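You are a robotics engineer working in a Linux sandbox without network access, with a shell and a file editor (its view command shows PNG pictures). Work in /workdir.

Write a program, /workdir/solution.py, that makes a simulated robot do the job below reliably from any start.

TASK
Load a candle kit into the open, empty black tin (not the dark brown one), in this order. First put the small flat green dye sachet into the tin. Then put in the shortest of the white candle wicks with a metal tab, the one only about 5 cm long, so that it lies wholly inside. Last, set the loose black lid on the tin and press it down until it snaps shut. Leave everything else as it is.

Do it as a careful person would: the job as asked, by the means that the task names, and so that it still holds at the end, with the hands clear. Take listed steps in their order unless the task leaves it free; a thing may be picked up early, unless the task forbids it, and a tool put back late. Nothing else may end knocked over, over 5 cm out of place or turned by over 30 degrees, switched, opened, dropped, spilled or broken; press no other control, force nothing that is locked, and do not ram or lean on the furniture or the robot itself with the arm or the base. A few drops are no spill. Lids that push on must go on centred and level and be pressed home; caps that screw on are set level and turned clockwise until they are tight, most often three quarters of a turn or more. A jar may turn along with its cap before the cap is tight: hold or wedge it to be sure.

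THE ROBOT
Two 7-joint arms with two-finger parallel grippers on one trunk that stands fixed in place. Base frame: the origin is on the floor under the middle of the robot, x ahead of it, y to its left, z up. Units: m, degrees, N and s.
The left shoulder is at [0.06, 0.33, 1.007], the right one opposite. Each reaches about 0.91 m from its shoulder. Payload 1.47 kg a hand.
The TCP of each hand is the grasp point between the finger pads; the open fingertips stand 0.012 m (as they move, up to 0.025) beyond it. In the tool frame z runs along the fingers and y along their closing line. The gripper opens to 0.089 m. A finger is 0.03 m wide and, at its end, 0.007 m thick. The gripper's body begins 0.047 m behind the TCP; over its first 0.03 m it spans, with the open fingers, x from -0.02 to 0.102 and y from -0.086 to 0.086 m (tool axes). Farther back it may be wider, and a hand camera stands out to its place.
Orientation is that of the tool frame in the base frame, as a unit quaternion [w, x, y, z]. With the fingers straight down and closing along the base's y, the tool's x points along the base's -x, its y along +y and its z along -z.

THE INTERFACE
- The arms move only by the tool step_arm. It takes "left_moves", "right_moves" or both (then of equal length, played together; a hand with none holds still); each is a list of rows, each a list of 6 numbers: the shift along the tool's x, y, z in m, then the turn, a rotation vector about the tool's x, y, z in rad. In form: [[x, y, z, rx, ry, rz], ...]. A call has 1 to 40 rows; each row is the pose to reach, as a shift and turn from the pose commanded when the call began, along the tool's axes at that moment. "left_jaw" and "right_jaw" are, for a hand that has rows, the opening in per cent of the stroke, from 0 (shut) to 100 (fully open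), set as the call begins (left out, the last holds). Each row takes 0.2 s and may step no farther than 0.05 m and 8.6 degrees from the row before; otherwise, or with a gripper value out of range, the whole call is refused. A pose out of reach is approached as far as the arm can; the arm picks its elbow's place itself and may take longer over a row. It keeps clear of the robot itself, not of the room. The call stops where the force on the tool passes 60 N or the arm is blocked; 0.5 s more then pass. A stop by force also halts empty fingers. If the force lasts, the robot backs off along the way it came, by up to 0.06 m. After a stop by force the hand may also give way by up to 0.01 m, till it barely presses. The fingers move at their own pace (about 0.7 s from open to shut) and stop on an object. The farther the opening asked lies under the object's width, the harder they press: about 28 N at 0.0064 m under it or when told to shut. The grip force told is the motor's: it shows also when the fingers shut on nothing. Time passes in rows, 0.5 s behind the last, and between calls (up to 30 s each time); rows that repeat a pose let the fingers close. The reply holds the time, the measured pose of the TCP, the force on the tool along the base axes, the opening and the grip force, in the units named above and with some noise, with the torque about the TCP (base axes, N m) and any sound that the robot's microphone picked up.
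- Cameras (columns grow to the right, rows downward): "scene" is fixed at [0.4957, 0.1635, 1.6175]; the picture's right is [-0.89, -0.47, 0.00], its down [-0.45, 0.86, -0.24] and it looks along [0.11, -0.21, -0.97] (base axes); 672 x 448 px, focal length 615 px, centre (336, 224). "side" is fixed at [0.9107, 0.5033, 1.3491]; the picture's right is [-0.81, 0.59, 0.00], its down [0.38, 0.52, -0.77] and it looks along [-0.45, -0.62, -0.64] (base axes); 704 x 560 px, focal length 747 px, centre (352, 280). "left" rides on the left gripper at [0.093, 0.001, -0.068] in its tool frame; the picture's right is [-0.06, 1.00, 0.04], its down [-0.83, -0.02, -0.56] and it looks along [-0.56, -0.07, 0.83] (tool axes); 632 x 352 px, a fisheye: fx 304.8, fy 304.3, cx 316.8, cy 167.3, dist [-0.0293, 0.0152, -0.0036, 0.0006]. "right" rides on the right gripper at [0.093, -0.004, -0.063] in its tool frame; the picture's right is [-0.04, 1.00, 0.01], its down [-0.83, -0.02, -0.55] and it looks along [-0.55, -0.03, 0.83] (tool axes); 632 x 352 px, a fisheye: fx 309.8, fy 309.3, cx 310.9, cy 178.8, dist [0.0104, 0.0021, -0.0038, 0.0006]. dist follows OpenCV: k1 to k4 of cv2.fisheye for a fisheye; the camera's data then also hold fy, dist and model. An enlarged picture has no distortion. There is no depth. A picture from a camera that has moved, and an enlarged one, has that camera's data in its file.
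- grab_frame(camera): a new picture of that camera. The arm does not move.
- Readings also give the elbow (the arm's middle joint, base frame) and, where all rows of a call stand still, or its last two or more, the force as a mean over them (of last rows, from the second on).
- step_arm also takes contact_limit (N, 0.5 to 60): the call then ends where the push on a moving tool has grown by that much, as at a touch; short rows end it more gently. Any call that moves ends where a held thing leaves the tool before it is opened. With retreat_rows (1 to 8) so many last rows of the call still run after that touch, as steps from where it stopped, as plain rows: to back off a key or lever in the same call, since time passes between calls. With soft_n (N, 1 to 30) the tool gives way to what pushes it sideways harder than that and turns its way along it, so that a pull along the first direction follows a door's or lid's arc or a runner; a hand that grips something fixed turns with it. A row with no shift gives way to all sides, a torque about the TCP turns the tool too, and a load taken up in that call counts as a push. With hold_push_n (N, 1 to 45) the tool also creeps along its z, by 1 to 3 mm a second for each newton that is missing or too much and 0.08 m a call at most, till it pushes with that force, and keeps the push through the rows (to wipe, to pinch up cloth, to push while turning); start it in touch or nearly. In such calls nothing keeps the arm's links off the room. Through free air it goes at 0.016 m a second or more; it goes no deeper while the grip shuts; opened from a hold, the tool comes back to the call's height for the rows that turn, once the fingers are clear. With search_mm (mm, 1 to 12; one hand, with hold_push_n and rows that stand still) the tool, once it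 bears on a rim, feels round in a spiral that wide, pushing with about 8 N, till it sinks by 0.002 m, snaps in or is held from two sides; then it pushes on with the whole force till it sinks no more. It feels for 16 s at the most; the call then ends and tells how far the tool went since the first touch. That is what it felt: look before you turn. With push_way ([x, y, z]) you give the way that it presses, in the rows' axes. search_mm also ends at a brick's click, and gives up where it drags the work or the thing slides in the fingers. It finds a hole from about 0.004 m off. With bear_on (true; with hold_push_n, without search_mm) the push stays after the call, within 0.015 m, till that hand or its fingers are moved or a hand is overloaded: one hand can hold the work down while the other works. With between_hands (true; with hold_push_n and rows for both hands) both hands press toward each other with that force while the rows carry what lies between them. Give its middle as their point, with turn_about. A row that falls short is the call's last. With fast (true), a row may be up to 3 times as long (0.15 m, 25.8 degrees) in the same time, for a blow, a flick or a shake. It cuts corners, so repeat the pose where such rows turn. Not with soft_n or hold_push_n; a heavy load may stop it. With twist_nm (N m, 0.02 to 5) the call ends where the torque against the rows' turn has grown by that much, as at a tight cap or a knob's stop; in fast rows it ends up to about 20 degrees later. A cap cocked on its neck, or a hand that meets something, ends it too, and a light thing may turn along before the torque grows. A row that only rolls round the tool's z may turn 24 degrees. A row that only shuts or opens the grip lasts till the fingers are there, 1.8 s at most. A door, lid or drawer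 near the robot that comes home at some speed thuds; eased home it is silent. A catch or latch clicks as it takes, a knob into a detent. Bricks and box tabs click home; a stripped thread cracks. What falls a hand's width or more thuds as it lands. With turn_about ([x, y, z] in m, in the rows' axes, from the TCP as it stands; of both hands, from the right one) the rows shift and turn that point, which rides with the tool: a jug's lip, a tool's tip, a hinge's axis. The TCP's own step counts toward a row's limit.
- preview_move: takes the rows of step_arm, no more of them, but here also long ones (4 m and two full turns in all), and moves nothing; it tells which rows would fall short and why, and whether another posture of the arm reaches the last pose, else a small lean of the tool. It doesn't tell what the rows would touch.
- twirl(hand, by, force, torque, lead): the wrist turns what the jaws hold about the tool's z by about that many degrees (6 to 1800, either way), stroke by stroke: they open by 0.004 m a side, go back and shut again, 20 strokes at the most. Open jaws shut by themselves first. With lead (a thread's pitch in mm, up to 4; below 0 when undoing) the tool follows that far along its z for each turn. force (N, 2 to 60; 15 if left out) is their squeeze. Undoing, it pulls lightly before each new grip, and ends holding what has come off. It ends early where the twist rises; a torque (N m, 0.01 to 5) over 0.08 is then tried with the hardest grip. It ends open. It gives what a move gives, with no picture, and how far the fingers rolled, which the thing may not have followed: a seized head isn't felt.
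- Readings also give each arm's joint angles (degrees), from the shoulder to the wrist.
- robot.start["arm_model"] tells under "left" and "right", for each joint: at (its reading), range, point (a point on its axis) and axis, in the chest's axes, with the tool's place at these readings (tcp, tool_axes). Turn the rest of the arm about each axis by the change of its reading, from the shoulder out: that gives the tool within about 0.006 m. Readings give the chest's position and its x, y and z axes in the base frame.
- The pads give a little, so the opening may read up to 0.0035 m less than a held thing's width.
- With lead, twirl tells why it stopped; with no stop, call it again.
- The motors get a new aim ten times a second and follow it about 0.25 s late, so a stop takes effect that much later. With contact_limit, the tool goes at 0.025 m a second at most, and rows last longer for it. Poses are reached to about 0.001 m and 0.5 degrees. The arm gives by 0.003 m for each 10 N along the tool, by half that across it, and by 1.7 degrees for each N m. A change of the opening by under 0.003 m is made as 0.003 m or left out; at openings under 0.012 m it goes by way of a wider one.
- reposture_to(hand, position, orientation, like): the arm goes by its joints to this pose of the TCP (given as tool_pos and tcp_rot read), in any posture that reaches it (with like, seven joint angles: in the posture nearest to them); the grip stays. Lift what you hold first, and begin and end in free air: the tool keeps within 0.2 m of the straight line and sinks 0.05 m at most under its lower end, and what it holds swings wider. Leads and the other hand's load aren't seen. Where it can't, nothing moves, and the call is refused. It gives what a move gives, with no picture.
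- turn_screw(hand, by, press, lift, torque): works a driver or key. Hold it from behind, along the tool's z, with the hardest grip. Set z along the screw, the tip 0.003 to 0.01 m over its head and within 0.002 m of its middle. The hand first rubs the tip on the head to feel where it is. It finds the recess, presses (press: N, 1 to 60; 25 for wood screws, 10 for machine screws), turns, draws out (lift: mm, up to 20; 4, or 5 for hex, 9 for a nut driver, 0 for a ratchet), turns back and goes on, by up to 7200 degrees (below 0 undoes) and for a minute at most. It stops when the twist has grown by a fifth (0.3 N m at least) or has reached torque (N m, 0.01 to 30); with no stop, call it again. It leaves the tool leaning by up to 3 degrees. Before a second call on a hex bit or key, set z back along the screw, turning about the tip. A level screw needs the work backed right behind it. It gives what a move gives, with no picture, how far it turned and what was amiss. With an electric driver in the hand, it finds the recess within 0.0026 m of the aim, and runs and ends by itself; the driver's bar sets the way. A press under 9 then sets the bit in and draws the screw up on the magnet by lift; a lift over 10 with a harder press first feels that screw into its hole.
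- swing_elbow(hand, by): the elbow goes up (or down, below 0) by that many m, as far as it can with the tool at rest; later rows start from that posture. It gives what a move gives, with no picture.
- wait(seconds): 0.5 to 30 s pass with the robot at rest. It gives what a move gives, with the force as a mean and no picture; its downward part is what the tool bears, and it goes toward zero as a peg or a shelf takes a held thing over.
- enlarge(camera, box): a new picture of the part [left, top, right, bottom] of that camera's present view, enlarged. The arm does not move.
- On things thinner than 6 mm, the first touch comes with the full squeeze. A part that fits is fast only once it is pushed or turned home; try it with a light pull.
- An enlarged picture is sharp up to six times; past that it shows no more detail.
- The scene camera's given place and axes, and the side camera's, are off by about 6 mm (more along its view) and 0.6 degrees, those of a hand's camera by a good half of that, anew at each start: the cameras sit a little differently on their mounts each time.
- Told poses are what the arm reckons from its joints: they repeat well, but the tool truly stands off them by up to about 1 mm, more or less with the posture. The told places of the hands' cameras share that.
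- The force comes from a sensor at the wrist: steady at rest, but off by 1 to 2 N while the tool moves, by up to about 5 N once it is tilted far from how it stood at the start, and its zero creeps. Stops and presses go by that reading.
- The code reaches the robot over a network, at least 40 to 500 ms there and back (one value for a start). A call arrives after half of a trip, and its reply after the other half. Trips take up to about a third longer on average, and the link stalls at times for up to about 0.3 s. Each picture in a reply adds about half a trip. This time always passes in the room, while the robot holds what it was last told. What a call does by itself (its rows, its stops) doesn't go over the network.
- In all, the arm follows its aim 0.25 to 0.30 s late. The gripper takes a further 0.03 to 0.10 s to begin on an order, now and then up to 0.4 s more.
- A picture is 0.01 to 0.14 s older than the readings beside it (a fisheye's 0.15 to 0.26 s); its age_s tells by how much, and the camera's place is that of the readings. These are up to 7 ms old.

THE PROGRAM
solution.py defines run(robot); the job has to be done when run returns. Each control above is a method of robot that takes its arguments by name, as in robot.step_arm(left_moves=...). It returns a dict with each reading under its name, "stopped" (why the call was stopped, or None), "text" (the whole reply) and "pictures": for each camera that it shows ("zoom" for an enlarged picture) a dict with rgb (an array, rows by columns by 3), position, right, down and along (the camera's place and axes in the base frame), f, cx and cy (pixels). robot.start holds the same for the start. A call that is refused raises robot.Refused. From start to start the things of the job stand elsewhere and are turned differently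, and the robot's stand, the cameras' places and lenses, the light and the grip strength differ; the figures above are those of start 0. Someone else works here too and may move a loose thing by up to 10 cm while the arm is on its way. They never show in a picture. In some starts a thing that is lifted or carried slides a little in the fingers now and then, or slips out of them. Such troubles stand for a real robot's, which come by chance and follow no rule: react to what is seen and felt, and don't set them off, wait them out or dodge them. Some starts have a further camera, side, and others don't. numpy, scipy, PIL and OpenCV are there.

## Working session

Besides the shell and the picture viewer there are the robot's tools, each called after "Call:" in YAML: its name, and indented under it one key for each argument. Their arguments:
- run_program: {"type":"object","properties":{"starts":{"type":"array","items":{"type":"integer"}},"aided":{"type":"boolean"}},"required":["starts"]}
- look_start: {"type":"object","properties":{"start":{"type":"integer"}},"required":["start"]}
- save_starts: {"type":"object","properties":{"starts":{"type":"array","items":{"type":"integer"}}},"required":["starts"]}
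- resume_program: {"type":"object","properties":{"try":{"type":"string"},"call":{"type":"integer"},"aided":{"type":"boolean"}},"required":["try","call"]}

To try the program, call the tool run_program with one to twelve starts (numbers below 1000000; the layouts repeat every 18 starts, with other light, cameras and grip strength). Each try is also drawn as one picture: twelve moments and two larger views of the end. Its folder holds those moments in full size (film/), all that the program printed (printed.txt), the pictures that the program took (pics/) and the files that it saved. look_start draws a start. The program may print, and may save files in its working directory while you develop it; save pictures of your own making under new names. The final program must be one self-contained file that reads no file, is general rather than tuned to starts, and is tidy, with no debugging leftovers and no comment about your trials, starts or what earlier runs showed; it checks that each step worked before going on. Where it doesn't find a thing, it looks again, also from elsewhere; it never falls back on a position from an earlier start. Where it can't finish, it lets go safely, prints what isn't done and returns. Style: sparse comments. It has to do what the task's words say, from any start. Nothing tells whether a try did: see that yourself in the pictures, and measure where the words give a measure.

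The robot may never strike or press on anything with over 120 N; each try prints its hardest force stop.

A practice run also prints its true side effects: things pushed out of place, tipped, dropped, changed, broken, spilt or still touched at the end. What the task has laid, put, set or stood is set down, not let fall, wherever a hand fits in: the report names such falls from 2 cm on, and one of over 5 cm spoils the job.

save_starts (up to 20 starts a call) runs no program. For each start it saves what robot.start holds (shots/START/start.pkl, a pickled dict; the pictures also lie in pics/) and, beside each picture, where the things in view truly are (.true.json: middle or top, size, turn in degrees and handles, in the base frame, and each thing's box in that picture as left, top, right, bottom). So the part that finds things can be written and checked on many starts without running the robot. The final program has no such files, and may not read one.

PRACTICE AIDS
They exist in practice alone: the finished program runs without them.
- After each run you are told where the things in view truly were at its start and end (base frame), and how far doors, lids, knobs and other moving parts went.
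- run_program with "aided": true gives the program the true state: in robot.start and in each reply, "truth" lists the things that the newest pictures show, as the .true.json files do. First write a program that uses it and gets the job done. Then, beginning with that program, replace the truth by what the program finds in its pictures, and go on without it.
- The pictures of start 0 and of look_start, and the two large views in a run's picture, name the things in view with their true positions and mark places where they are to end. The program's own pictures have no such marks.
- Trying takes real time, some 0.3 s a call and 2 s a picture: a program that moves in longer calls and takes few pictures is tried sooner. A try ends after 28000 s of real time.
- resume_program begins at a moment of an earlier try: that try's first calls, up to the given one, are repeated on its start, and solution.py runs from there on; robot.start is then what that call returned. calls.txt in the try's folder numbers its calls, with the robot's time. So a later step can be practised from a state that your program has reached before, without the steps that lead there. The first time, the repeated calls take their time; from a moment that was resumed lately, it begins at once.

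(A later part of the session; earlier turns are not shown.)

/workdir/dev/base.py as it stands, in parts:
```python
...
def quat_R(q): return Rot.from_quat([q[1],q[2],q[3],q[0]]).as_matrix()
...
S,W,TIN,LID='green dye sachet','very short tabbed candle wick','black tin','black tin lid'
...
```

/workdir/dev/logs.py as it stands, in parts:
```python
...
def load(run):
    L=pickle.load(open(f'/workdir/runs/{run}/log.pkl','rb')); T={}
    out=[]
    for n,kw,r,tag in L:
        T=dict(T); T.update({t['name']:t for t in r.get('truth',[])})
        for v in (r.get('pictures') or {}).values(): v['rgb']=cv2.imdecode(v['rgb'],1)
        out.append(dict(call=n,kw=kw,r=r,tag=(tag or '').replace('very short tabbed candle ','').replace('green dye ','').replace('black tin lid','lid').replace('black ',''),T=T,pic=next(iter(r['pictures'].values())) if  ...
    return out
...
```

Call:
run_program:
  starts: [36,39,40,41,42,43,44,45]
  aided: true

```text
start 36: the program ran to its end; ended at 211 s after 124 calls; force stops 0; side effects: none; picture: runs/014_start36/film.png
truly, at the start (base frame, m): green dye sachet middle [0.754, 0.102, 0.721], turned -76.0 degrees; black tin middle [0.584, 0.111, 0.738], turned -15.0 degrees; very short tabbed candle wick middle [0.631, -0.064, 0.724], turned 131.0 degrees; scale unit key middle [0.638, 0.307, 0.742], slid to -0.0 (shut 0.0, open 0.001); scale tare key middle [0.637, 0.327, 0.742], slid to -0.0 (shut 0.0, open 0.001); scale power key middle [0.637, 0.346, 0.742], slid to -0.0 (shut 0.0, open 0.001); white paper serviette middle [0.711, 0.222, 0.722], its own corners [[0.642, 0.245, 0.721], [0.649, 0.253, 0.721], [0.769, 0.266, 0.722], [0.76, 0.271, 0.721]], 53% lying open; white kitchen scale middle [0.713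, 0.363, 0.737], turned -89.0 degrees; dark blue rag middle [0.699, -0.179, 0.727], its own corners [[0.607, -0.13, 0.723], [0.651, -0.11, 0.724], [0.792, -0.174, 0.723], [0.764, -0.132, 0.723]], 55% lying open; wick sticker middle [0.808, 0.208, 0.721], turned -136.0 degrees
truly, at the end (base frame, m): green dye sachet middle [0.612, 0.138, 0.725], turned -79.0 degrees; black tin middle [0.616, 0.141, 0.738], turned -18.0 degrees; very short tabbed candle wick middle [0.616, 0.145, 0.732], turned 51.0 degrees; scale power key middle [0.637, 0.346, 0.742], slid to -0.0 (shut 0.0, open 0.001); scale tare key middle [0.637, 0.327, 0.742], slid to -0.0 (shut 0.0, open 0.001); scale unit key middle [0.638, 0.307, 0.742], slid to -0.0 (shut 0.0, open 0.001); white kitchen scale middle [0.713, 0.363, 0.737], turned -89.0 degrees; black tin lid middle [0.616, 0.141, 0.752], turned -126.0 degrees; crumpled tissue middle [0.669, 0.636, 0.733]
truly, parts that move: scale unit key slides from 0 (shut) to 1 (open) mm: -0 at the start, -0 to -0 on the way, -0 at the end; scale tare key slides from 0 (shut) to 1 (open) mm: -0 at the start, -0 to -0 on the way, -0 at the end; scale power key slides from 0 (shut) to 1 (open) mm: -0 at the start, -0 to -0 on the way, -0 at the end; thermometer power key slides from 0 (shut) to 1 (open) mm: -0 at the start, -0 to -0 on the way, -0 at the end; thermometer unit key slides from 0 (shut) to 1 (open) mm: -0 at the start, -0 to -0 on the way, -0 at the end; lighter button slides from 0 (shut) to 4 (open) mm: -0 at the start, -0 to -0 on the way, -0 at the end

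start 39: the program ran to its end; ended at 143 s after 102 calls; force stops 0; side effects: none; picture: runs/014_start39/film.png
truly, at the start (base frame, m): green dye sachet middle [0.645, -0.024, 0.692], turned -54.0 degrees; black tin middle [0.565, -0.063, 0.708], turned 107.0 degrees; very short tabbed candle wick middle [0.559, 0.025, 0.694], turned 28.0 degrees; dark blue rag middle [0.663, -0.182, 0.697], its own corners [[0.574, -0.135, 0.693], [0.616, -0.115, 0.694], [0.752, -0.177, 0.693], [0.725, -0.136, 0.693]], 55% lying open; scale unit key middle [0.595, 0.299, 0.712], slid to -0.0 (shut 0.0, open 0.001); scale tare key middle [0.595, 0.318, 0.712], slid to -0.0 (shut 0.0, open 0.001); black tin lid middle [0.746, -0.065, 0.696], turned -123.0 degrees; scale power key middle [0.596, 0.337, 0.712], slid to -0.0 (shut 0.0, open 0.001); waxy gold tin middle [0.821, -0.195, 0.71], turned -92.0 degrees; white paper serviette middle [0.674, 0.207, 0.693], its own corners [[0.606, 0.229, 0.691], [0.613, 0.236, 0.692], [0.73, 0.249, 0.692], [0.721, 0.254, 0.692]], 53% lying open; probe sheath middle [0.838, -0.119, 0.697], turned 96.0 degrees; white kitchen scale middle [0.669, 0.35, 0.707], turned -91.0 degrees; probe thermometer middle [0.834, -0.062, 0.697], turned 121.0 degrees; gold tin lid middle [0.919, -0.138, 0.728], turned -101.0 degrees; copper tin lid middle [0.872, -0.074, 0.698], turned -87.0 degrees
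truly, at the end (base frame, m): green dye sachet middle [0.563, -0.063, 0.696], turned -52.0 degrees; black tin middle [0.563, -0.065, 0.708], turned 109.0 degrees; very short tabbed candle wick middle [0.565, -0.067, 0.699], turned 25.0 degrees; scale power key middle [0.596, 0.337, 0.712], slid to -0.0 (shut 0.0, open 0.001); scale tare key middle [0.595, 0.318, 0.712], slid to -0.0 (shut 0.0, open 0.001); scale unit key middle [0.595, 0.299, 0.712], slid to -0.0 (shut 0.0, open 0.001); white kitchen scale middle [0.669, 0.35, 0.707], turned -91.0 degrees; crumpled tissue middle [0.632, 0.608, 0.703]
truly, parts that move: scale unit key slides from 0 (shut) to 1 (open) mm: -0 at the start, -0 to -0 on the way, -0 at the end; scale tare key slides from 0 (shut) to 1 (open) mm: -0 at the start, -0 to -0 on the way, -0 at the end; scale power key slides from 0 (shut) to 1 (open) mm: -0 at the start, -0 to -0 on the way, -0 at the end; thermometer power key slides from 0 (shut) to 1 (open) mm: -0 at the start, -0 to -0 on the way, -0 at the end; thermometer unit key slides from 0 (shut) to 1 (open) mm: -0 at the start, -0 to -0 on the way, -0 at the end; lighter button slides from 0 (shut) to 4 (open) mm: -0 at the start, -0 to -0 on the way, -0 at the end

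start 40: the program ran to its end; ended at 175 s after 101 calls; force stops 0; side effects: none; picture: runs/014_start40/film.png
truly, at the start (base frame, m): green dye sachet middle [0.649, -0.047, 0.694], turned 17.0 degrees; black tin middle [0.611, 0.065, 0.709], turned -68.0 degrees; very short tabbed candle wick middle [0.632, -0.095, 0.696], turned -3.0 degrees; scale unit key middle [0.642, 0.248, 0.713], slid to -0.0 (shut 0.0, open 0.001); scale tare key middle [0.641, 0.267, 0.713], slid to -0.0 (shut 0.0, open 0.001); scale power key middle [0.64, 0.286, 0.713], slid to -0.0 (shut 0.0, open 0.001); dark blue rag middle [0.715, -0.218, 0.699], its own corners [[0.628, -0.169, 0.695], [0.67, -0.15, 0.696], [0.804, -0.215, 0.695], [0.778, -0.174, 0.695]], 55% lying open; white kitchen scale middle [0.712, 0.303, 0.709], turned -88.0 degrees; white paper serviette middle [0.736, 0.166, 0.695], its own corners [[0.67, 0.19, 0.693], [0.677, 0.196, 0.693], [0.792, 0.207, 0.694], [0.784, 0.212, 0.694]], 53% lying open; black tin lid middle [0.799, -0.105, 0.698], turned -143.0 degrees; wick sticker middle [0.822, 0.145, 0.693], turned -124.0 degrees
truly, at the end (base frame, m): green dye sachet middle [0.608, 0.06, 0.697], turned 14.0 degrees; black tin middle [0.609, 0.06, 0.709], turned -71.0 degrees; very short tabbed candle wick middle [0.611, 0.06, 0.7], turned 32.0 degrees; scale power key middle [0.64, 0.286, 0.713], slid to -0.0 (shut 0.0, open 0.001); scale tare key middle [0.641, 0.267, 0.713], slid to -0.0 (shut 0.0, open 0.001); scale unit key middle [0.642, 0.248, 0.713], slid to -0.0 (shut 0.0, open 0.001); white kitchen scale middle [0.712, 0.303, 0.709], turned -88.0 degrees
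truly, parts that move: scale unit key slides from 0 (shut) to 1 (open) mm: -0 at the start, -0 to -0 on the way, -0 at the end; scale tare key slides from 0 (shut) to 1 (open) mm: -0 at the start, -0 to -0 on the way, -0 at the end; scale power key slides from 0 (shut) to 1 (open) mm: -0 at the start, -0 to -0 on the way, -0 at the end; thermometer power key slides from 0 (shut) to 1 (open) mm: -0 at the start, -0 to -0 on the way, -0 at the end; thermometer unit key slides from 0 (shut) to 1 (open) mm: -0 at the start, -0 to -0 on the way, -0 at the end; lighter button slides from 0 (shut) to 4 (open) mm: -0 at the start, -0 to -0 on the way, -0 at the end

start 41: the program ran to its end; ended at 200 s after 129 calls; force stops 0; side effects: none; picture: runs/014_start41/film.png
truly, at the start (base frame, m): green dye sachet middle [0.622, 0.064, 0.678], turned -63.0 degrees; black tin middle [0.583, -0.041, 0.693], turned 41.0 degrees; very short tabbed candle wick middle [0.646, 0.109, 0.68], turned 81.0 degrees; scale power key middle [0.671, 0.247, 0.697], slid to -0.0 (shut 0.0, open 0.001); scale tare key middle [0.676, 0.229, 0.697], slid to -0.0 (shut 0.0, open 0.001); scale unit key middle [0.682, 0.212, 0.697], slid to -0.0 (shut 0.0, open 0.001); white kitchen scale middle [0.734, 0.283, 0.693], turned -72.0 degrees; dark blue rag middle [0.68, -0.267, 0.683], its own corners [[0.598, -0.21, 0.679], [0.641, -0.196, 0.68], [0.767, -0.272, 0.679], [0.745, -0.229, 0.679]], 55% lying open; white paper serviette middle [0.732, 0.111, 0.679], its own corners [[0.669, 0.14, 0.677], [0.677, 0.146, 0.678], [0.792, 0.146, 0.678], [0.784, 0.152, 0.678]], 53% lying open; black tin lid middle [0.774, -0.163, 0.682], turned -90.0 degrees; wick sticker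 middle [0.811, 0.097, 0.677], turned -75.0 degrees; waxy gold tin middle [0.828, -0.291, 0.696], turned -128.0 degrees; probe sheath middle [0.857, -0.224, 0.683], turned 89.0 degrees; thermometer unit key middle [0.859, -0.153, 0.69], slid to -0.0 (shut 0.0, open 0.001); thermometer power key middle [0.86, -0.119, 0.69], slid to -0.0 (shut 0.0, open 0.001); wooden craft stick middle [0.856, -0.027, 0.73], turned -137.0 degrees
truly, at the end (base frame, m): green dye sachet middle [0.581, -0.041, 0.681], turned -63.0 degrees; black tin middle [0.583, -0.041, 0.693], turned 41.0 degrees; very short tabbed candle wick middle [0.585, -0.04, 0.685], turned 143.0 degrees; scale power key middle [0.671, 0.247, 0.697], slid to -0.0 (shut 0.0, open 0.001); dark blue rag middle [0.68, -0.267, 0.683], its own corners [[0.598, -0.21, 0.679], [0.641, -0.196, 0.68], [0.767, -0.272, 0.679], [0.745, -0.229, 0.679]], 55% lying open; scale tare key middle [0.676, 0.229, 0.697], slid to -0.0 (shut 0.0, open 0.001); scale unit key middle [0.682, 0.212, 0.697], slid to -0.0 (shut 0.0, open 0.001)
truly, parts that move: scale power key slides from 0 (shut) to 1 (open) mm: -0 at the start, -0 to -0 on the way, -0 at the end; scale tare key slides from 0 (shut) to 1 (open) mm: -0 at the start, -0 to -0 on the way, -0 at the end; scale unit key slides from 0 (shut) to 1 (open) mm: -0 at the start, -0 to -0 on the way, -0 at the end; thermometer unit key slides from 0 (shut) to 1 (open) mm: -0 at the start, -0 to -0 on the way, -0 at the end; thermometer power key slides from 0 (shut) to 1 (open) mm: -0 at the start, -0 to -0 on the way, -0 at the end

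start 42: the program ran to its end; ended at 146 s after 102 calls; force stops 0; side effects: tin black was pushed out of place; picture: runs/014_start42/film.png
truly, at the start (base frame, m): green dye sachet middle [0.532, 0.024, 0.68], turned 109.0 degrees; black tin middle [0.564, -0.059, 0.696], turned 28.0 degrees; very short tabbed candle wick middle [0.629, 0.009, 0.683], turned 0.0 degrees; scale unit key middle [0.621, 0.284, 0.7], slid to -0.0 (shut 0.0, open 0.001); white paper serviette middle [0.69, 0.137, 0.681], its own corners [[0.628, 0.167, 0.68], [0.635, 0.173, 0.68], [0.751, 0.172, 0.681], [0.743, 0.177, 0.68]], 53% lying open; scale tare key middle [0.626, 0.302, 0.7], slid to -0.0 (shut 0.0, open 0.001); scale power key middle [0.631, 0.32, 0.7], slid to -0.0 (shut 0.0, open 0.001); dark blue rag middle [0.63, -0.239, 0.686], its own corners [[0.55, -0.181, 0.682], [0.593, -0.168, 0.683], [0.718, -0.246, 0.682], [0.697, -0.203, 0.682]], 55% lying open; white kitchen scale middle [0.704, 0.313, 0.696], turned -107.0 degrees; wick sticker middle [0.768, 0.1, 0.68], turned -89.0 degrees; wooden craft stick middle [0.834, 0.068, 0.736], turned -149.0 degrees; wooden craft stick middle [0.811, -0.004, 0.733], turned -138.0 degrees; wooden craft stick middle [0.839, 0.039, 0.735], turned 138.0 degrees; waxy gold tin middle [0.777, -0.271, 0.698], turned -131.0 degrees; purple wax bowl middle [0.839, 0.021, 0.707], turned -26.0 degrees; black tin lid middle [0.729, -0.128, 0.685], turned -109.0 degrees
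truly, at the end (base frame, m): green dye sachet middle [0.616, -0.09, 0.684], turned 110.0 degrees; black tin middle [0.617, -0.092, 0.696], turned 28.0 degrees; very short tabbed candle wick middle [0.619, -0.092, 0.687], turned 24.0 degrees; scale power key middle [0.631, 0.32, 0.7], slid to -0.0 (shut 0.0, open 0.001); scale tare key middle [0.626, 0.302, 0.7], slid to -0.0 (shut 0.0, open 0.001); scale unit key middle [0.621, 0.284, 0.7], slid to -0.0 (shut 0.0, open 0.001); dark blue rag middle [0.63, -0.239, 0.686], its own corners [[0.55, -0.181, 0.682], [0.593, -0.168, 0.683], [0.718, -0.246, 0.682], [0.697, -0.203, 0.682]], 55% lying open; white kitchen scale middle [0.704, 0.313, 0.696], turned -107.0 degrees; crumpled tissue middle [0.702, 0.532, 0.691]; black tin lid middle [0.617, -0.092, 0.709], turned -104.0 degrees
truly, parts that move: scale unit key slides from 0 (shut) to 1 (open) mm: -0 at the start, -0 to -0 on the way, -0 at the end; scale tare key slides from 0 (shut) to 1 (open) mm: -0 at the start, -0 to -0 on the way, -0 at the end; scale power key slides from 0 (shut) to 1 (open) mm: -0 at the start, -0 to -0 on the way, -0 at the end; thermometer power key slides from 0 (shut) to 1 (open) mm: -0 at the start, -0 to -0 on the way, -0 at the end; thermometer unit key slides from 0 (shut) to 1 (open) mm: -0 at the start, -0 to -0 on the way, -0 at the end; lighter button slides from 0 (shut) to 4 (open) mm: -0 at the start, -0 to -0 on the way, -0 at the end

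start 43: the program ran to its end; ended at 182 s after 125 calls; force stops 0; side effects: none; picture: runs/014_start43/film.png
truly, at the start (base frame, m): green dye sachet middle [0.711, 0.171, 0.723], turned -12.0 degrees; black tin middle [0.615, 0.136, 0.739], turned 81.0 degrees; very short tabbed candle wick middle [0.595, 0.057, 0.725], turned 110.0 degrees; scale unit key middle [0.613, 0.377, 0.743], slid to -0.0 (shut 0.0, open 0.001); scale tare key middle [0.617, 0.396, 0.743], slid to -0.0 (shut 0.0, open 0.001); scale power key middle [0.622, 0.415, 0.743], slid to -0.0 (shut 0.0, open 0.001)
truly, at the end (base frame, m): green dye sachet middle [0.616, 0.135, 0.727], turned -12.0 degrees; black tin middle [0.615, 0.136, 0.739], turned 81.0 degrees; very short tabbed candle wick middle [0.616, 0.139, 0.73], turned 158.0 degrees; scale unit key middle [0.613, 0.377, 0.743], slid to -0.0 (shut 0.0, open 0.001); scale tare key middle [0.617, 0.396, 0.743], slid to -0.0 (shut 0.0, open 0.001); scale power key middle [0.622, 0.415, 0.743], slid to -0.0 (shut 0.0, open 0.001); white kitchen scale middle [0.699, 0.411, 0.739], turned -104.0 degrees
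truly, parts that move: scale unit key slides from 0 (shut) to 1 (open) mm: -0 at the start, -0 to -0 on the way, -0 at the end; scale tare key slides from 0 (shut) to 1 (open) mm: -0 at the start, -0 to -0 on the way, -0 at the end; scale power key slides from 0 (shut) to 1 (open) mm: -0 at the start, -0 to -0 on the way, -0 at the end; thermometer power key slides from 0 (shut) to 1 (open) mm: -0 at the start, -0 to -0 on the way, -0 at the end; thermometer unit key slides from 0 (shut) to 1 (open) mm: -0 at the start, -0 to -0 on the way, -0 at the end

start 44: the program ran to its end; ended at 225 s after 122 calls; force stops 0; side effects: none; picture: runs/014_start44/film.png
truly, at the start (base frame, m): green dye sachet middle [0.672, 0.149, 0.767], turned -96.0 degrees; black tin middle [0.617, -0.015, 0.784], turned -75.0 degrees; very short tabbed candle wick middle [0.579, 0.26, 0.769], turned 115.0 degrees; scale unit key middle [0.629, 0.389, 0.789], slid to -0.0 (shut 0.0, open 0.001); scale tare key middle [0.623, 0.409, 0.789], slid to -0.0 (shut 0.0, open 0.001); scale power key middle [0.617, 0.429, 0.789], slid to -0.0 (shut 0.0, open 0.001); white paper serviette middle [0.704, 0.299, 0.768], its own corners [[0.628, 0.317, 0.766], [0.635, 0.326, 0.767], [0.763, 0.351, 0.767], [0.753, 0.355, 0.767]], 53% lying open
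truly, at the end (base frame, m): green dye sachet middle [0.61, -0.02, 0.771], turned -97.0 degrees; black tin middle [0.612, -0.019, 0.784], turned -75.0 degrees; very short tabbed candle wick middle [0.609, -0.019, 0.774], turned 143.0 degrees; scale power key middle [0.617, 0.429, 0.789], slid to -0.0 (shut 0.0, open 0.001); scale tare key middle [0.623, 0.409, 0.789], slid to -0.0 (shut 0.0, open 0.001); scale unit key middle [0.629, 0.389, 0.789], slid to -0.0 (shut 0.0, open 0.001); white kitchen scale middle [0.689, 0.469, 0.784], turned -73.0 degrees
truly, parts that move: scale unit key slides from 0 (shut) to 1 (open) mm: -0 at the start, -0 to -0 on the way, -0 at the end; scale tare key slides from 0 (shut) to 1 (open) mm: -0 at the start, -0 to -0 on the way, -0 at the end; scale power key slides from 0 (shut) to 1 (open) mm: -0 at the start, -0 to -0 on the way, -0 at the end; thermometer unit key slides from 0 (shut) to 1 (open) mm: -0 at the start, -0 to -0 on the way, -0 at the end; thermometer power key slides from 0 (shut) to 1 (open) mm: -0 at the start, -0 to -0 on the way, -0 at the end; lighter button slides from 0 (shut) to 4 (open) mm: -0 at the start, -0 to -0 on the way, -0 at the end

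start 45: the program ran to its end; ended at 166 s after 100 calls; force stops 0; side effects: none; picture: runs/014_start45/film.png
truly, at the start (base frame, m): green dye sachet middle [0.647, 0.055, 0.793], turned -79.0 degrees; black tin middle [0.63, -0.085, 0.811], turned 33.0 degrees; very short tabbed candle wick middle [0.666, -0.182, 0.795], turned 2.0 degrees
truly, at the end (base frame, m): green dye sachet middle [0.628, -0.086, 0.797], turned -79.0 degrees; black tin middle [0.629, -0.085, 0.811], turned 33.0 degrees; very short tabbed candle wick middle [0.632, -0.089, 0.8], turned 17.0 degrees; scale unit key middle [0.655, 0.323, 0.815], slid to -0.0 (shut 0.0, open 0.001); scale tare key middle [0.67, 0.34, 0.815], slid to -0.0 (shut 0.0, open 0.001); dark blue rag middle [0.647, -0.303, 0.799], its own corners [[0.551, -0.239, 0.794], [0.601, -0.222, 0.796], [0.748, -0.308, 0.794], [0.722, -0.259, 0.794]], 55% lying open; scale power key middle [0.684, 0.356, 0.815], slid to -0.0 (shut 0.0, open 0.001)
truly, parts that move: scale unit key slides from 0 (shut) to 1 (open) mm: -0 at the start, -0 to -0 on the way, -0 at the end; scale tare key slides from 0 (shut) to 1 (open) mm: -0 at the start, -0 to -0 on the way, -0 at the end; scale power key slides from 0 (shut) to 1 (open) mm: -0 at the start, -0 to -0 on the way, -0 at the end; thermometer power key slides from 0 (shut) to 1 (open) mm: -0 at the start, -0 to -0 on the way, -0 at the end; thermometer unit key slides from 0 (shut) to 1 (open) mm: -0 at the start, -0 to -0 on the way, -0 at the end; lighter button slides from 0 (shut) to 4 (open) mm: -0 at the start, -0 to -0 on the way, -0 at the end
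```

Call:
run_program:
  starts: [46,47,48,49,50,51,52,53]
  aided: true

```text
start 46: the program ran to its end; ended at 214 s after 155 calls; force stops 0; side effects: tin black was pushed out of place; picture: runs/015_start46/film.png
truly, at the start (base frame, m): green dye sachet middle [0.58, -0.04, 0.714], turned -138.0 degrees; black tin middle [0.628, -0.125, 0.73], turned -145.0 degrees; very short tabbed candle wick middle [0.597, 0.098, 0.716], turned -73.0 degrees; scale power key middle [0.652, 0.262, 0.734], slid to -0.0 (shut 0.0, open 0.001); dark blue rag middle [0.679, -0.255, 0.72], its own corners [[0.592, -0.201, 0.716], [0.636, -0.184, 0.717], [0.771, -0.256, 0.715], [0.746, -0.213, 0.716]], 55% lying open; scale tare key middle [0.663, 0.246, 0.734], slid to -0.0 (shut 0.0, open 0.001); scale unit key middle [0.673, 0.23, 0.734], slid to -0.0 (shut 0.0, open 0.001); white paper serviette middle [0.717, 0.139, 0.715], its own corners [[0.65, 0.166, 0.714], [0.657, 0.173, 0.714], [0.777, 0.179, 0.714], [0.768, 0.184, 0.714]], 53% lying open; white kitchen scale middle [0.707, 0.315, 0.73], turned -57.0 degrees; black tin lid middle [0.764, -0.137, 0.719], turned -90.0 degrees
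truly, at the end (base frame, m): green dye sachet middle [0.742, -0.112, 0.723], turned -73.0 degrees; black tin middle [0.745, -0.115, 0.737], turned -91.0 degrees; very short tabbed candle wick middle [0.739, -0.109, 0.726], turned -153.0 degrees; scale power key middle [0.652, 0.262, 0.734], slid to -0.0 (shut 0.0, open 0.001); scale tare key middle [0.663, 0.246, 0.734], slid to -0.0 (shut 0.0, open 0.001); scale unit key middle [0.673, 0.23, 0.734], slid to -0.0 (shut 0.0, open 0.001); dark blue rag middle [0.679, -0.255, 0.72], its own corners [[0.592, -0.201, 0.716], [0.636, -0.184, 0.717], [0.771, -0.256, 0.715], [0.746, -0.213, 0.716]], 55% lying open; white kitchen scale middle [0.707, 0.315, 0.73], turned -57.0 degrees
truly, parts that move: scale power key slides from 0 (shut) to 1 (open) mm: -0 at the start, -0 to -0 on the way, -0 at the end; scale tare key slides from 0 (shut) to 1 (open) mm: -0 at the start, -0 to -0 on the way, -0 at the end; scale unit key slides from 0 (shut) to 1 (open) mm: -0 at the start, -0 to -0 on the way, -0 at the end; thermometer power key slides from 0 (shut) to 1 (open) mm: -0 at the start, -0 to -0 on the way, -0 at the end; thermometer unit key slides from 0 (shut) to 1 (open) mm: -0 at the start, -0 to -0 on the way, -0 at the end

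start 47: the program ran to its end; ended at 191 s after 125 calls; force stops 0; side effects: none; picture: runs/015_start47/film.png
truly, at the start (base frame, m): green dye sachet middle [0.748, 0.15, 0.773], turned -125.0 degrees; black tin middle [0.653, -0.04, 0.791], turned -110.0 degrees; very short tabbed candle wick middle [0.624, 0.236, 0.775], turned -85.0 degrees; crumpled tissue middle [0.637, 0.682, 0.785]
truly, at the end (base frame, m): green dye sachet middle [0.652, -0.039, 0.777], turned -125.0 degrees; black tin middle [0.653, -0.04, 0.791], turned -110.0 degrees; very short tabbed candle wick middle [0.652, -0.039, 0.784], turned -33.0 degrees; scale power key middle [0.57, 0.376, 0.795], slid to -0.0 (shut 0.0, open 0.001); scale tare key middle [0.574, 0.355, 0.795], slid to -0.0 (shut 0.0, open 0.001); scale unit key middle [0.577, 0.334, 0.795], slid to -0.0 (shut 0.0, open 0.001); white kitchen scale middle [0.648, 0.406, 0.79], turned -80.0 degrees
truly, parts that move: scale power key slides from 0 (shut) to 1 (open) mm: -0 at the start, -0 to -0 on the way, -0 at the end; scale tare key slides from 0 (shut) to 1 (open) mm: -0 at the start, -0 to -0 on the way, -0 at the end; scale unit key slides from 0 (shut) to 1 (open) mm: -0 at the start, -0 to -0 on the way, -0 at the end; thermometer power key slides from 0 (shut) to 1 (open) mm: -0 at the start, -0 to -0 on the way, -0 at the end; thermometer unit key slides from 0 (shut) to 1 (open) mm: -0 at the start, -0 to -0 on the way, -0 at the end; lighter button slides from 0 (shut) to 4 (open) mm: -0 at the start, -0 to -0 on the way, -0 at the end

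start 48: the program ran to its end; ended at 153 s after 100 calls; force stops 0; side effects: none; picture: runs/015_start48/film.png
truly, at the start (base frame, m): green dye sachet middle [0.589, -0.055, 0.762], turned -121.0 degrees; black tin middle [0.752, 0.004, 0.779], turned -113.0 degrees; very short tabbed candle wick middle [0.601, -0.133, 0.764], turned -62.0 degrees; scale unit key middle [0.615, 0.303, 0.784], slid to -0.0 (shut 0.0, open 0.001); scale tare key middle [0.615, 0.323, 0.784], slid to -0.0 (shut 0.0, open 0.001); scale power key middle [0.616, 0.344, 0.784], slid to -0.0 (shut 0.0, open 0.001); white paper serviette middle [0.739, 0.193, 0.763], its own corners [[0.666, 0.217, 0.761], [0.673, 0.225, 0.762], [0.801, 0.24, 0.762], [0.791, 0.245, 0.762]], 53% lying open; white kitchen scale middle [0.696, 0.359, 0.779], turned -91.0 degrees; dark blue rag middle [0.728, -0.231, 0.768], its own corners [[0.63, -0.179, 0.763], [0.676, -0.158, 0.765], [0.826, -0.226, 0.763], [0.796, -0.181, 0.763]], 55% lying open
truly, at the end (base frame, m): green dye sachet middle [0.751, 0.001, 0.766], turned -64.0 degrees; black tin middle [0.75, 0.003, 0.779], turned -114.0 degrees; very short tabbed candle wick middle [0.752, 0.002, 0.77], turned 24.0 degrees; scale power key middle [0.616, 0.344, 0.784], slid to -0.0 (shut 0.0, open 0.001); scale tare key middle [0.615, 0.323, 0.784], slid to -0.0 (shut 0.0, open 0.001); scale unit key middle [0.615, 0.303, 0.784], slid to -0.0 (shut 0.0, open 0.001); white kitchen scale middle [0.696, 0.359, 0.779], turned -91.0 degrees
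truly, parts that move: scale unit key slides from 0 (shut) to 1 (open) mm: -0 at the start, -0 to -0 on the way, -0 at the end; scale tare key slides from 0 (shut) to 1 (open) mm: -0 at the start, -0 to -0 on the way, -0 at the end; scale power key slides from 0 (shut) to 1 (open) mm: -0 at the start, -0 to -0 on the way, -0 at the end; thermometer power key slides from 0 (shut) to 1 (open) mm: -0 at the start, -0 to -0 on the way, -0 at the end; thermometer unit key slides from 0 (shut) to 1 (open) mm: -0 at the start, -0 to -0 on the way, -0 at the end; lighter button slides from 0 (shut) to 4 (open) mm: -0 at the start, -0 to -0 on the way, -0 at the end

start 49: the program ran to its end; ended at 152 s after 100 calls; force stops 0; side effects: none; picture: runs/015_start49/film.png
truly, at the start (base frame, m): green dye sachet middle [0.694, -0.347, 0.789], turned -18.0 degrees; black tin middle [0.622, -0.574, 0.807], turned 151.0 degrees; very short tabbed candle wick middle [0.461, -0.406, 0.791], turned -97.0 degrees; scale power key middle [0.526, -0.138, 0.811], slid to -0.0 (shut 0.0, open 0.001); scale tare key middle [0.514, -0.155, 0.811], slid to -0.0 (shut 0.0, open 0.001); scale unit key middle [0.502, -0.173, 0.811], slid to -0.0 (shut 0.0, open 0.001); white kitchen scale middle [0.603, -0.171, 0.806], turned -125.0 degrees; crumpled tissue middle [0.574, 0.084, 0.801]; white paper serviette middle [0.599, -0.367, 0.79], its own corners [[0.525, -0.339, 0.788], [0.533, -0.331, 0.789], [0.665, -0.322, 0.789], [0.655, -0.316, 0.789]], 53% lying open; black tin lid middle [0.656, -0.679, 0.794], turned -62.0 degrees; wooden craft stick middle [0.75, -0.516, 0.849], turned -133.0 degrees; dark blue rag middle [0.567, -0.802, 0.795], its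 own corners [[0.469, -0.744, 0.79], [0.518, -0.724, 0.792], [0.668, -0.801, 0.79], [0.639, -0.754, 0.79]], 55% lying open; wick sticker middle [0.692, -0.385, 0.788], turned -122.0 degrees
truly, at the end (base frame, m): green dye sachet middle [0.621, -0.574, 0.793], turned -19.0 degrees; black tin middle [0.621, -0.574, 0.807], turned 151.0 degrees; very short tabbed candle wick middle [0.62, -0.578, 0.796], turned -28.0 degrees; wax crumb middle [0.601, -0.452, 0.789], turned 66.0 degrees; white paper serviette middle [0.613, -0.37, 0.79], its own corners [[0.54, -0.339, 0.788], [0.547, -0.333, 0.789], [0.679, -0.326, 0.789], [0.67, -0.32, 0.789]], 53% lying open; scale unit key middle [0.502, -0.173, 0.811], slid to -0.0 (shut 0.0, open 0.001); scale tare key middle [0.514, -0.155, 0.811], slid to -0.0 (shut 0.0, open 0.001); sponge middle [0.641, 0.485, 0.805]; black tin lid middle [0.621, -0.574, 0.822], turned -55.0 degrees; teaspoon middle [0.564, 0.618, 0.796], turned -67.0 degrees; scale power key middle [0.526, -0.138, 0.811], slid to -0.0 (shut 0.0, open 0.001); white kitchen scale middle [0.603, -0.171, 0.806], turned -125.0 degrees; wick sticker middle [0.693, -0.385, 0.788], turned -122.0 degrees; wooden craft stick middle [0.75, -0.516, 0.849], turned -133.0 degrees; wooden craft stick middle [0.772, -0.441, 0.852], turned -140.0 degrees; crumpled tissue middle [0.574, 0.084, 0.801]
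truly, parts that move: scale power key slides from 0 (shut) to 1 (open) mm: -0 at the start, -0 to -0 on the way, -0 at the end; scale tare key slides from 0 (shut) to 1 (open) mm: -0 at the start, -0 to -0 on the way, -0 at the end; scale unit key slides from 0 (shut) to 1 (open) mm: -0 at the start, -0 to -0 on the way, -0 at the end; thermometer power key slides from 0 (shut) to 1 (open) mm: -0 at the start, -0 to -0 on the way, -0 at the end; thermometer unit key slides from 0 (shut) to 1 (open) mm: -0 at the start, -0 to -0 on the way, -0 at the end; lighter button slides from 0 (shut) to 4 (open) mm: -0 at the start, -0 to -0 on the way, -0 at the end

start 50: the program ran to its end; ended at 215 s after 124 calls; force stops 0; side effects: none; picture: runs/015_start50/film.png
truly, at the start (base frame, m): green dye sachet middle [0.579, 0.173, 0.796], turned 142.0 degrees; black tin middle [0.56, -0.106, 0.814], turned -73.0 degrees; very short tabbed candle wick middle [0.573, 0.087, 0.799], turned -75.0 degrees; dark blue rag middle [0.665, -0.227, 0.802], its own corners [[0.563, -0.172, 0.798], [0.612, -0.15, 0.799], [0.768, -0.222, 0.797], [0.737, -0.175, 0.798]], 55% lying open; white paper serviette middle [0.68, 0.217, 0.797], its own corners [[0.604, 0.243, 0.795], [0.611, 0.251, 0.796], [0.745, 0.265, 0.796], [0.735, 0.271, 0.796]], 53% lying open
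truly, at the end (base frame, m): green dye sachet middle [0.551, -0.109, 0.8], turned 142.0 degrees; black tin middle [0.554, -0.108, 0.814], turned -72.0 degrees; very short tabbed candle wick middle [0.55, -0.109, 0.804], turned -160.0 degrees; scale unit key middle [0.58, 0.429, 0.819], slid to -0.0 (shut 0.0, open 0.001); scale tare key middle [0.594, 0.445, 0.819], slid to -0.0 (shut 0.0, open 0.001); scale power key middle [0.608, 0.461, 0.819], slid to -0.0 (shut 0.0, open 0.001); white kitchen scale middle [0.682, 0.417, 0.814], turned -132.0 degrees; black tin lid middle [0.554, -0.108, 0.829], turned -64.0 degrees; dark blue rag middle [0.665, -0.227, 0.802], its own corners [[0.563, -0.172, 0.798], [0.612, -0.15, 0.799], [0.768, -0.222, 0.797], [0.737, -0.175, 0.798]], 55% lying open
truly, parts that move: scale unit key slides from 0 (shut) to 1 (open) mm: -0 at the start, -0 to -0 on the way, -0 at the end; scale tare key slides from 0 (shut) to 1 (open) mm: -0 at the start, -0 to -0 on the way, -0 at the end; scale power key slides from 0 (shut) to 1 (open) mm: -0 at the start, -0 to -0 on the way, -0 at the end; lighter button slides from 0 (shut) to 4 (open) mm: -0 at the start, -0 to -0 on the way, -0 at the end; thermometer power key slides from 0 (shut) to 1 (open) mm: -0 at the start, -0 to -0 on the way, -0 at the end; thermometer unit key slides from 0 (shut) to 1 (open) mm: -0 at the start, -0 to -0 on the way, -0 at the end

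start 51: the program ran to its end; ended at 152 s after 102 calls; force stops 0; side effects: none; picture: runs/015_start51/film.png
truly, at the start (base frame, m): green dye sachet middle [0.672, 0.014, 0.772], turned -169.0 degrees; black tin middle [0.635, -0.168, 0.79], turned 13.0 degrees; very short tabbed candle wick middle [0.544, -0.155, 0.775], turned -14.0 degrees; scale unit key middle [0.658, 0.218, 0.794], slid to -0.0 (shut 0.0, open 0.001); scale tare key middle [0.658, 0.239, 0.794], slid to -0.0 (shut 0.0, open 0.001); white paper serviette middle [0.706, 0.125, 0.773], its own corners [[0.635, 0.16, 0.771], [0.644, 0.167, 0.772], [0.775, 0.165, 0.772], [0.766, 0.171, 0.772]], 53% lying open; scale power key middle [0.659, 0.26, 0.794], slid to -0.0 (shut 0.0, open 0.001); dark blue rag middle [0.636, -0.305, 0.778], its own corners [[0.544, -0.239, 0.774], [0.594, -0.223, 0.775], [0.737, -0.313, 0.774], [0.712, -0.263, 0.774]], 55% lying open; white kitchen scale middle [0.741, 0.276, 0.789], turned -90.0 degrees; wick sticker middle [0.808, 0.091, 0.771], turned -88.0 degrees; wooden craft stick middle [0.844, -0.036, 0.832], turned -138.0 degrees
truly, at the end (base frame, m): green dye sachet middle [0.629, -0.171, 0.776], turned -169.0 degrees; black tin middle [0.627, -0.169, 0.79], turned 13.0 degrees; very short tabbed candle wick middle [0.624, -0.166, 0.78], turned 22.0 degrees; dark blue rag middle [0.636, -0.305, 0.778], its own corners [[0.544, -0.239, 0.774], [0.594, -0.223, 0.775], [0.737, -0.313, 0.774], [0.712, -0.263, 0.774]], 55% lying open; scale power key middle [0.659, 0.26, 0.794], slid to -0.0 (shut 0.0, open 0.001); scale tare key middle [0.658, 0.239, 0.794], slid to -0.0 (shut 0.0, open 0.001); black tin lid middle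 [0.627, -0.169, 0.805], turned -91.0 degrees; scale unit key middle [0.658, 0.218, 0.794], slid to -0.0 (shut 0.0, open 0.001)
truly, parts that move: scale unit key slides from 0 (shut) to 1 (open) mm: -0 at the start, -0 to -0 on the way, -0 at the end; scale tare key slides from 0 (shut) to 1 (open) mm: -0 at the start, -0 to -0 on the way, -0 at the end; scale power key slides from 0 (shut) to 1 (open) mm: -0 at the start, -0 to -0 on the way, -0 at the end; thermometer power key slides from 0 (shut) to 1 (open) mm: -0 at the start, -0 to -0 on the way, -0 at the end; thermometer unit key slides from 0 (shut) to 1 (open) mm: -0 at the start, -0 to -0 on the way, -0 at the end; lighter button slides from 0 (shut) to 4 (open) mm: -0 at the start, -0 to -0 on the way, -0 at the end

start 52: the program ran to its end; ended at 165 s after 119 calls; force stops 0; side effects: none; picture: runs/015_start52/film.png
truly, at the start (base frame, m): green dye sachet middle [0.611, 0.194, 0.796], turned 82.0 degrees; black tin middle [0.507, 0.011, 0.814], turned 101.0 degrees; very short tabbed candle wick middle [0.674, 0.134, 0.799], turned 64.0 degrees; scale power key middle [0.527, 0.451, 0.819], slid to -0.0 (shut 0.0, open 0.001); scale tare key middle [0.524, 0.43, 0.819], slid to -0.0 (shut 0.0, open 0.001); dark blue rag middle [0.675, -0.162, 0.803], its own corners [[0.57, -0.114, 0.798], [0.617, -0.089, 0.799], [0.776, -0.15, 0.798], [0.742, -0.106, 0.798]], 55% lying open; crumpled tissue middle [0.584, 0.731, 0.809]; scale unit key middle [0.521, 0.409, 0.819], slid to -0.0 (shut 0.0, open 0.001); white kitchen scale middle [0.612, 0.456, 0.814], turned -98.0 degrees
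truly, at the end (base frame, m): green dye sachet middle [0.507, 0.01, 0.801], turned 82.0 degrees; black tin middle [0.508, 0.011, 0.814], turned 101.0 degrees; very short tabbed candle wick middle [0.507, 0.009, 0.805], turned -39.0 degrees; scale unit key middle [0.521, 0.409, 0.819], slid to -0.0 (shut 0.0, open 0.001); scale tare key middle [0.524, 0.43, 0.819], slid to -0.0 (shut 0.0, open 0.001); scale power key middle [0.527, 0.451, 0.819], slid to -0.0 (shut 0.0, open 0.001); white kitchen scale middle [0.612, 0.456, 0.814], turned -98.0 degrees; white paper serviette middle [0.659, 0.279, 0.797], its own corners [[0.582, 0.3, 0.796], [0.589, 0.308, 0.796], [0.72, 0.332, 0.797], [0.71, 0.337, 0.796]], 53% lying open
truly, parts that move: scale power key slides from 0 (shut) to 1 (open) mm: -0 at the start, -0 to -0 on the way, -0 at the end; scale tare key slides from 0 (shut) to 1 (open) mm: -0 at the start, -0 to -0 on the way, -0 at the end; scale unit key slides from 0 (shut) to 1 (open) mm: -0 at the start, -0 to -0 on the way, -0 at the end; lighter button slides from 0 (shut) to 4 (open) mm: -0 at the start, -0 to -0 on the way, -0 at the end; thermometer unit key slides from 0 (shut) to 1 (open) mm: -0 at the start, -0 to -0 on the way, -0 at the end; thermometer power key slides from 0 (shut) to 1 (open) mm: -0 at the start, -0 to -0 on the way, -0 at the end

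start 53: the program ran to its end; ended at 150 s after 101 calls; force stops 0; side effects: none; picture: runs/015_start53/film.png
truly, at the start (base frame, m): green dye sachet middle [0.629, -0.162, 0.694], turned 25.0 degrees; black tin middle [0.696, -0.072, 0.71], turned 160.0 degrees; very short tabbed candle wick middle [0.624, 0.052, 0.696], turned -119.0 degrees; scale unit key middle [0.637, 0.239, 0.714], slid to -0.0 (shut 0.0, open 0.001); scale tare key middle [0.638, 0.258, 0.714], slid to -0.0 (shut 0.0, open 0.001); scale power key middle [0.639, 0.277, 0.714], slid to -0.0 (shut 0.0, open 0.001); white paper serviette middle [0.715, 0.101, 0.695], its own corners [[0.65, 0.129, 0.693], [0.658, 0.136, 0.693], [0.775, 0.139, 0.694], [0.767, 0.144, 0.694]], 53% lying open; white kitchen scale middle [0.713, 0.287, 0.709], turned -94.0 degrees; wick sticker middle [0.799, 0.08, 0.693], turned -154.0 degrees; wooden craft stick middle [0.865, 0.036, 0.751], turned -146.0 degrees; wooden craft stick middle [0.845, -0.038, 0.748], turned -136.0 degrees; wooden craft stick middle [0.872, 0.007, 0.749], turned 140.0 degrees; dark blue rag middle [0.67, -0.287, 0.699], its own corners [[0.585, -0.231, 0.695], [0.629, -0.215, 0.696], [0.759, -0.29, 0.695], [0.736, -0.246, 0.695]], 55% lying open; purple wax bowl middle [0.872, -0.012, 0.72], turned -23.0 degrees; wooden craft stick middle [0.891, -0.043, 0.751], turned -140.0 degrees; black tin lid middle [0.77, -0.175, 0.698], turned -129.0 degrees
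truly, at the end (base frame, m): green dye sachet middle [0.689, -0.077, 0.698], turned 27.0 degrees; black tin middle [0.693, -0.073, 0.71], turned 159.0 degrees; very short tabbed candle wick middle [0.69, -0.071, 0.701], turned -162.0 degrees; scale power key middle [0.639, 0.277, 0.714], slid to -0.0 (shut 0.0, open 0.001); scale tare key middle [0.638, 0.258, 0.714], slid to -0.0 (shut 0.0, open 0.001); scale unit key middle [0.637, 0.239, 0.714], slid to -0.0 (shut 0.0, open 0.001); dark blue rag middle [0.67, -0.287, 0.699], its own corners [[0.585, -0.231, 0.695], [0.629, -0.215, 0.696], [0.759, -0.29, 0.695], [0.736, -0.246, 0.695]], 55% lying open; crumpled tissue middle [0.71, 0.505, 0.705]; white kitchen scale middle [0.713, 0.287, 0.709], turned -94.0 degrees
truly, parts that move: scale unit key slides from 0 (shut) to 1 (open) mm: -0 at the start, -0 to -0 on the way, -0 at the end; scale tare key slides from 0 (shut) to 1 (open) mm: -0 at the start, -0 to -0 on the way, -0 at the end; scale power key slides from 0 (shut) to 1 (open) mm: -0 at the start, -0 to -0 on the way, -0 at the end; thermometer power key slides from 0 (shut) to 1 (open) mm: -0 at the start, -0 to -0 on the way, -0 at the end; thermometer unit key slides from 0 (shut) to 1 (open) mm: -0 at the start, -0 to -0 on the way, -0 at the end; lighter button slides from 0 (shut) to 4 (open) mm: -0 at the start, -0 to -0 on the way, -0 at the end
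```

```bash
cd /workdir; cat > dev/events.py <<'E'
from logs import *
from base import *
np.set_printoptions(precision=1,suppress=True)
import os
for run in sys.argv[1:]:
    run=os.path.basename(run); L=load(run); print('==',run,'snap' if any('snap' in e['r']['text'].split('heard')[-1][:30] for e in L[1:] if 'heard' in e['r']['text']) else 'NO SNAP',[e['kw'].get('hold_push_n') for e in L if 'heard: snap' in e['r']['text']])
    for i in range(1,len(L)):
        a,b=L[i-1],L[i]; h='left' if any('left' in k for k in b['kw']) or 'left' in b['kw'].values() else 'right'
        for l in b['r']['text'].split('\n'):
            if ('heard' in l and 'snap' not in l) or 'left the tool' in l or 'out of reach' in l or 'blocked' in l: print('  ',i,b['tag'],l[:110])
        for n in (S,W,TIN,LID):
            if n not in a['T'] or n not in [t['name'] for t in a['r'].get('truth',[])]: continue
            p0,p1=np.array(a['T'][n]['centre']),np.array(b['T'][n]['centre'])
            k=[quat_R(e['r'][h+'_tcp_rot']).T@(p-e['r'][h+'_tool_pos']) for e,p in((a,p0),(b,p1))]
            if n==TIN:
                if np.linalg.norm(p1-p0)>0.006: print('  ',i,b['tag'],'TIN moved',(p1-p0)*1000,b['kw'].get('hold_push_n'),'tool',(b['r'][h+'_tool_pos']-p1)*1000)
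            elif np.linalg.norm(p1-p0)>0.003 and np.linalg.norm(k[1]-k[0])>0.0025 and h+'_jaw' not in b['kw'] and np.linalg.norm(p0-a['T'][TIN]['centre'])>0.018 or np.linalg.norm((p1-p0)[:2])>0.015 and np.linalg.norm(k[0])>0.05 and np.linalg.norm(p0-a['T'][TIN]['centre'])>0.018:
                print('  ',i,b['tag'],n[-6:],'moved',(p1-p0)*1000,'in hand',(k[1]-k[0])*1000,a['T'][n]['tilt'],b['T'][n]['tilt'])
E
cd dev; python events.py ../runs/01[345]_*
```

```text
== 013_start37 snap [10]Traceback (most recent call last):
  File "/workdir/dev/events.py", line 14, in <module>
    k=[quat_R(e['r'][h+'_tcp_rot']).T@(p-e['r'][h+'_tool_pos']) for e,p in((a,p0),(b,p1))]
              ~~~~~~^^^^^^^^^^^^^^
KeyError: 'right_tcp_rot'
```

```bash
cd /workdir/dev; python - <<'E'
s=open('logs.py').read()
s=s.replace("    out=[]\n","    out=[]; last={}\n").replace("        out.append(","        r={**last,**r}; last={k:v for k,v in r.items() if k.startswith(('left_','right_'))}\n        out.append(")
open('logs.py','w').write(s)
E
python events.py ../runs/01[345]_* | cut -c1-170
```

```text
== 013_start37 snap [10]
== 013_start38 snap [20]
   98 look tin with lid TIN moved [-8. -3.  0.] None tool [-0.3 -0.7 46.9]
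== 014_start36 snap [45]
   76 held wick e wick moved [-70. 157.  -5.] in hand [2.5 1.7 6.6] 7 78
   78 near wick TIN moved [19. 17.  0.] None tool [-22.4 -19.9  51.8]
   80 above wick TIN moved [6. 6. 0.] None tool [-28.5 -25.9  40.5]
   118 look tin with lid stopped in row 11 (right hand): the arm was blocked; the commanded pose is now the measured one
   118 look tin with lid TIN moved [5. 4. 1.] 45 tool [ 8.1  7.3 46. ]
== 014_start39 snap [45]
   96 look tin with lid in lid moved [ 3.  2. -5.] in hand [ 1.4  0.7 -2.7] 9 0
   97 look tin with lid TIN moved [-11.  -8.   1.] None tool [-5.4 -2.5 67.8]
== 014_start40 snap [30]
   96 look tin with lid TIN moved [-8. -7.  0.] None tool [-3.  -1.1 67. ]
== 014_start41 NO SNAP []
   80 above wick e wick moved [  3.  -5. -17.] in hand [3.8 2.  6.3] 20 89
   104 held lid heard: thud
== 014_start42 snap [45]
   28 look sachet TIN moved [ 62. -28.   0.] None tool [-94.  110.8  18.1]
   97 look tin with lid TIN moved [-23. -11.   1.] None tool [-2.6 -0.6 56.2]
== 014_start43 NO SNAP []
   32 look sachet stopped in row 6 (left hand): the held thing left the tool; the commanded pose is now the measured one
   100 held lid heard: thud
== 014_start44 snap [45]
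   117 look tin with lid TIN moved [-18. -11.   0.] None tool [-1.2 -1.3 56. ]
== 014_start45 snap [20]
== 015_start46 NO SNAP []
   65 look sachet stopped in row 2 (right hand): the held thing left the tool; the commanded pose is now the measured one
== 015_start47 NO SNAP []
   100 held lid heard: thud
== 015_start48 snap [20]
   95 look tin with lid TIN moved [-6. -2.  0.] None tool [ 4.9  2.3 76.2]
== 015_start49 snap [20]
   95 look tin with lid TIN moved [-6.  2.  1.] None tool [-2.   1.7 77.9]
== 015_start50 snap [45]
   119 look tin with lid TIN moved [-18.  -9.   0.] None tool [-0.6 -1.6 59.9]
== 015_start51 snap [45]
   58 above wick e wick moved [ -1.   5. -13.] in hand [-0.3 -5.   1.1] 34 126
   97 look tin with lid TIN moved [-16.  -5.   1.] None tool [-0.9 -1.3 61.2]
== 015_start52 snap [10]
== 015_start53 snap [30]
   96 look tin with lid TIN moved [-9. -4.  1.] None tool [-2.2 -0.7 66.4]
```

```bash
cd /workdir/dev; cat > tl.py <<'E'
from logs import *
from base import *
run,i0,i1=sys.argv[1],int(sys.argv[2]),int(sys.argv[3]); names=[dict(S=S,W=W,T=TIN,L=LID)[c] for c in sys.argv[4]]
L=load(run); z0=L[0]['T'][TIN]['foot_top_z'][0]
mm=lambda p:np.round((np.array(p)-[0,0,z0])*1000).astype(int).tolist()
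for i,e in list(enumerate(L))[i0:i1]:
    h='left' if any('left' in k for k in e['kw']) or 'left' in e['kw'].values() else 'right'; r=e['r']
    live=[t['name'] for t in r.get('truth',[])]
    print(i,e['call'][:4],e['tag'] if e['pic'] else '',r['clock'],h[0],mm(r[h+'_tool_pos']),round(r[h+'_gripper_width']*1000,1),r[h+'_grip_force'],'Fz',r[h+'_force'][2],*[(mm(e['T'][n]['centre']),e['T'][n]['tilt']) if n in live else '-' for n in names],(r['stopped'] or '')[:30],r.get('heard',''))
E
python tl.py 014_start41 96 106 L; python tl.py 014_start43 96 106 L;  python tl.py 015_start47 96 106 L; python tl.py 015_start46 28 50 ST
```

```text
96 step  151.5 r [771, -162, 27] 75.7 0.0 Fz 0.5 -  
97 step  152.9 r [771, -163, 26] 75.7 0.0 Fz 0.6 -  
28 step  35.7 r [580, -40, 36] 41.7 0.1 Fz 0.4 ([580, -40, 1], 0) ([628, -125, 17], 0)  
29 step  38.3 r [581, -40, 28] 41.7 0.1 Fz 1.0 ([580, -40, 1], 0) ([628, -125, 17], 0) stopped in row 10 (right hand) 
30 step  39.3 r [581, -40, 28] 41.7 0.2 Fz 4.4 ([580, -40, 1], 0) ([628, -125, 17], 0)  
31 step  41.5 r [580, -40, 29] 10.9 4.5 Fz 6.4 ([580, -40, 8], 0) ([628, -125, 17], 0)  
32 step  43.8 r [580, -40, 73] 10.9 3.8 Fz 0.4 ([580, -40, 52], 0) ([628, -125, 17], 0)  Traceback (most recent call last):
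  File "/workdir/dev/tl.py", line 9, in <module>
    print(i,e['call'][:4],e['tag'] if e['pic'] else '',r['clock'],h[0],mm(r[h+'_tool_pos']),round(r[h+'_gripper_width']*1000,1),r[h+'_grip_force'],'Fz',r[h+'_force'][2],*[(mm(e['T'][n]['centre']),e['T'][n]['tilt']) if n in live else '-' for n in names],(r['stopped'] or '')[:30],r.get('heard',''))
                                                       ~^^^^^^^^^
KeyError: 'clock'
Traceback (most recent call last):
  File "/workdir/dev/tl.py", line 9, in <module>
    print(i,e['call'][:4],e['tag'] if e['pic'] else '',r['clock'],h[0],mm(r[h+'_tool_pos']),round(r[h+'_gripper_width']*1000,1),r[h+'_grip_force'],'Fz',r[h+'_force'][2],*[(mm(e['T'][n]['centre']),e['T'][n]['tilt']) if n in live else '-' for n in names],(r['stopped'] or '')[:30],r.get('heard',''))
                                                       ~^^^^^^^^^
KeyError: 'clock'
Traceback (most recent call last):
  File "/workdir/dev/tl.py", line 9, in <module>
    print(i,e['call'][:4],e['tag'] if e['pic'] else '',r['clock'],h[0],mm(r[h+'_tool_pos']),round(r[h+'_gripper_width']*1000,1),r[h+'_grip_force'],'Fz',r[h+'_force'][2],*[(mm(e['T'][n]['centre']),e['T'][n]['tilt']) if n in live else '-' for n in names],(r['stopped'] or '')[:30],r.get('heard',''))
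                                                       ~^^^^^^^^^
KeyError: 'clock'
Traceback (most recent call last):
  File "/workdir/dev/tl.py", line 9, in <module>
    print(i,e['call'][:4],e['tag'] if e['pic'] else '',r['clock'],h[0],mm(r[h+'_tool_pos']),round(r[h+'_gripper_width']*1000,1),r[h+'_grip_force'],'Fz',r[h+'_force'][2],*[(mm(e['T'][n]['centre']),e['T'][n]['tilt']) if n in live else '-' for n in names],(r['stopped'] or '')[:30],r.get('heard',''))
                                                       ~^^^^^^^^^
KeyError: 'clock'
```

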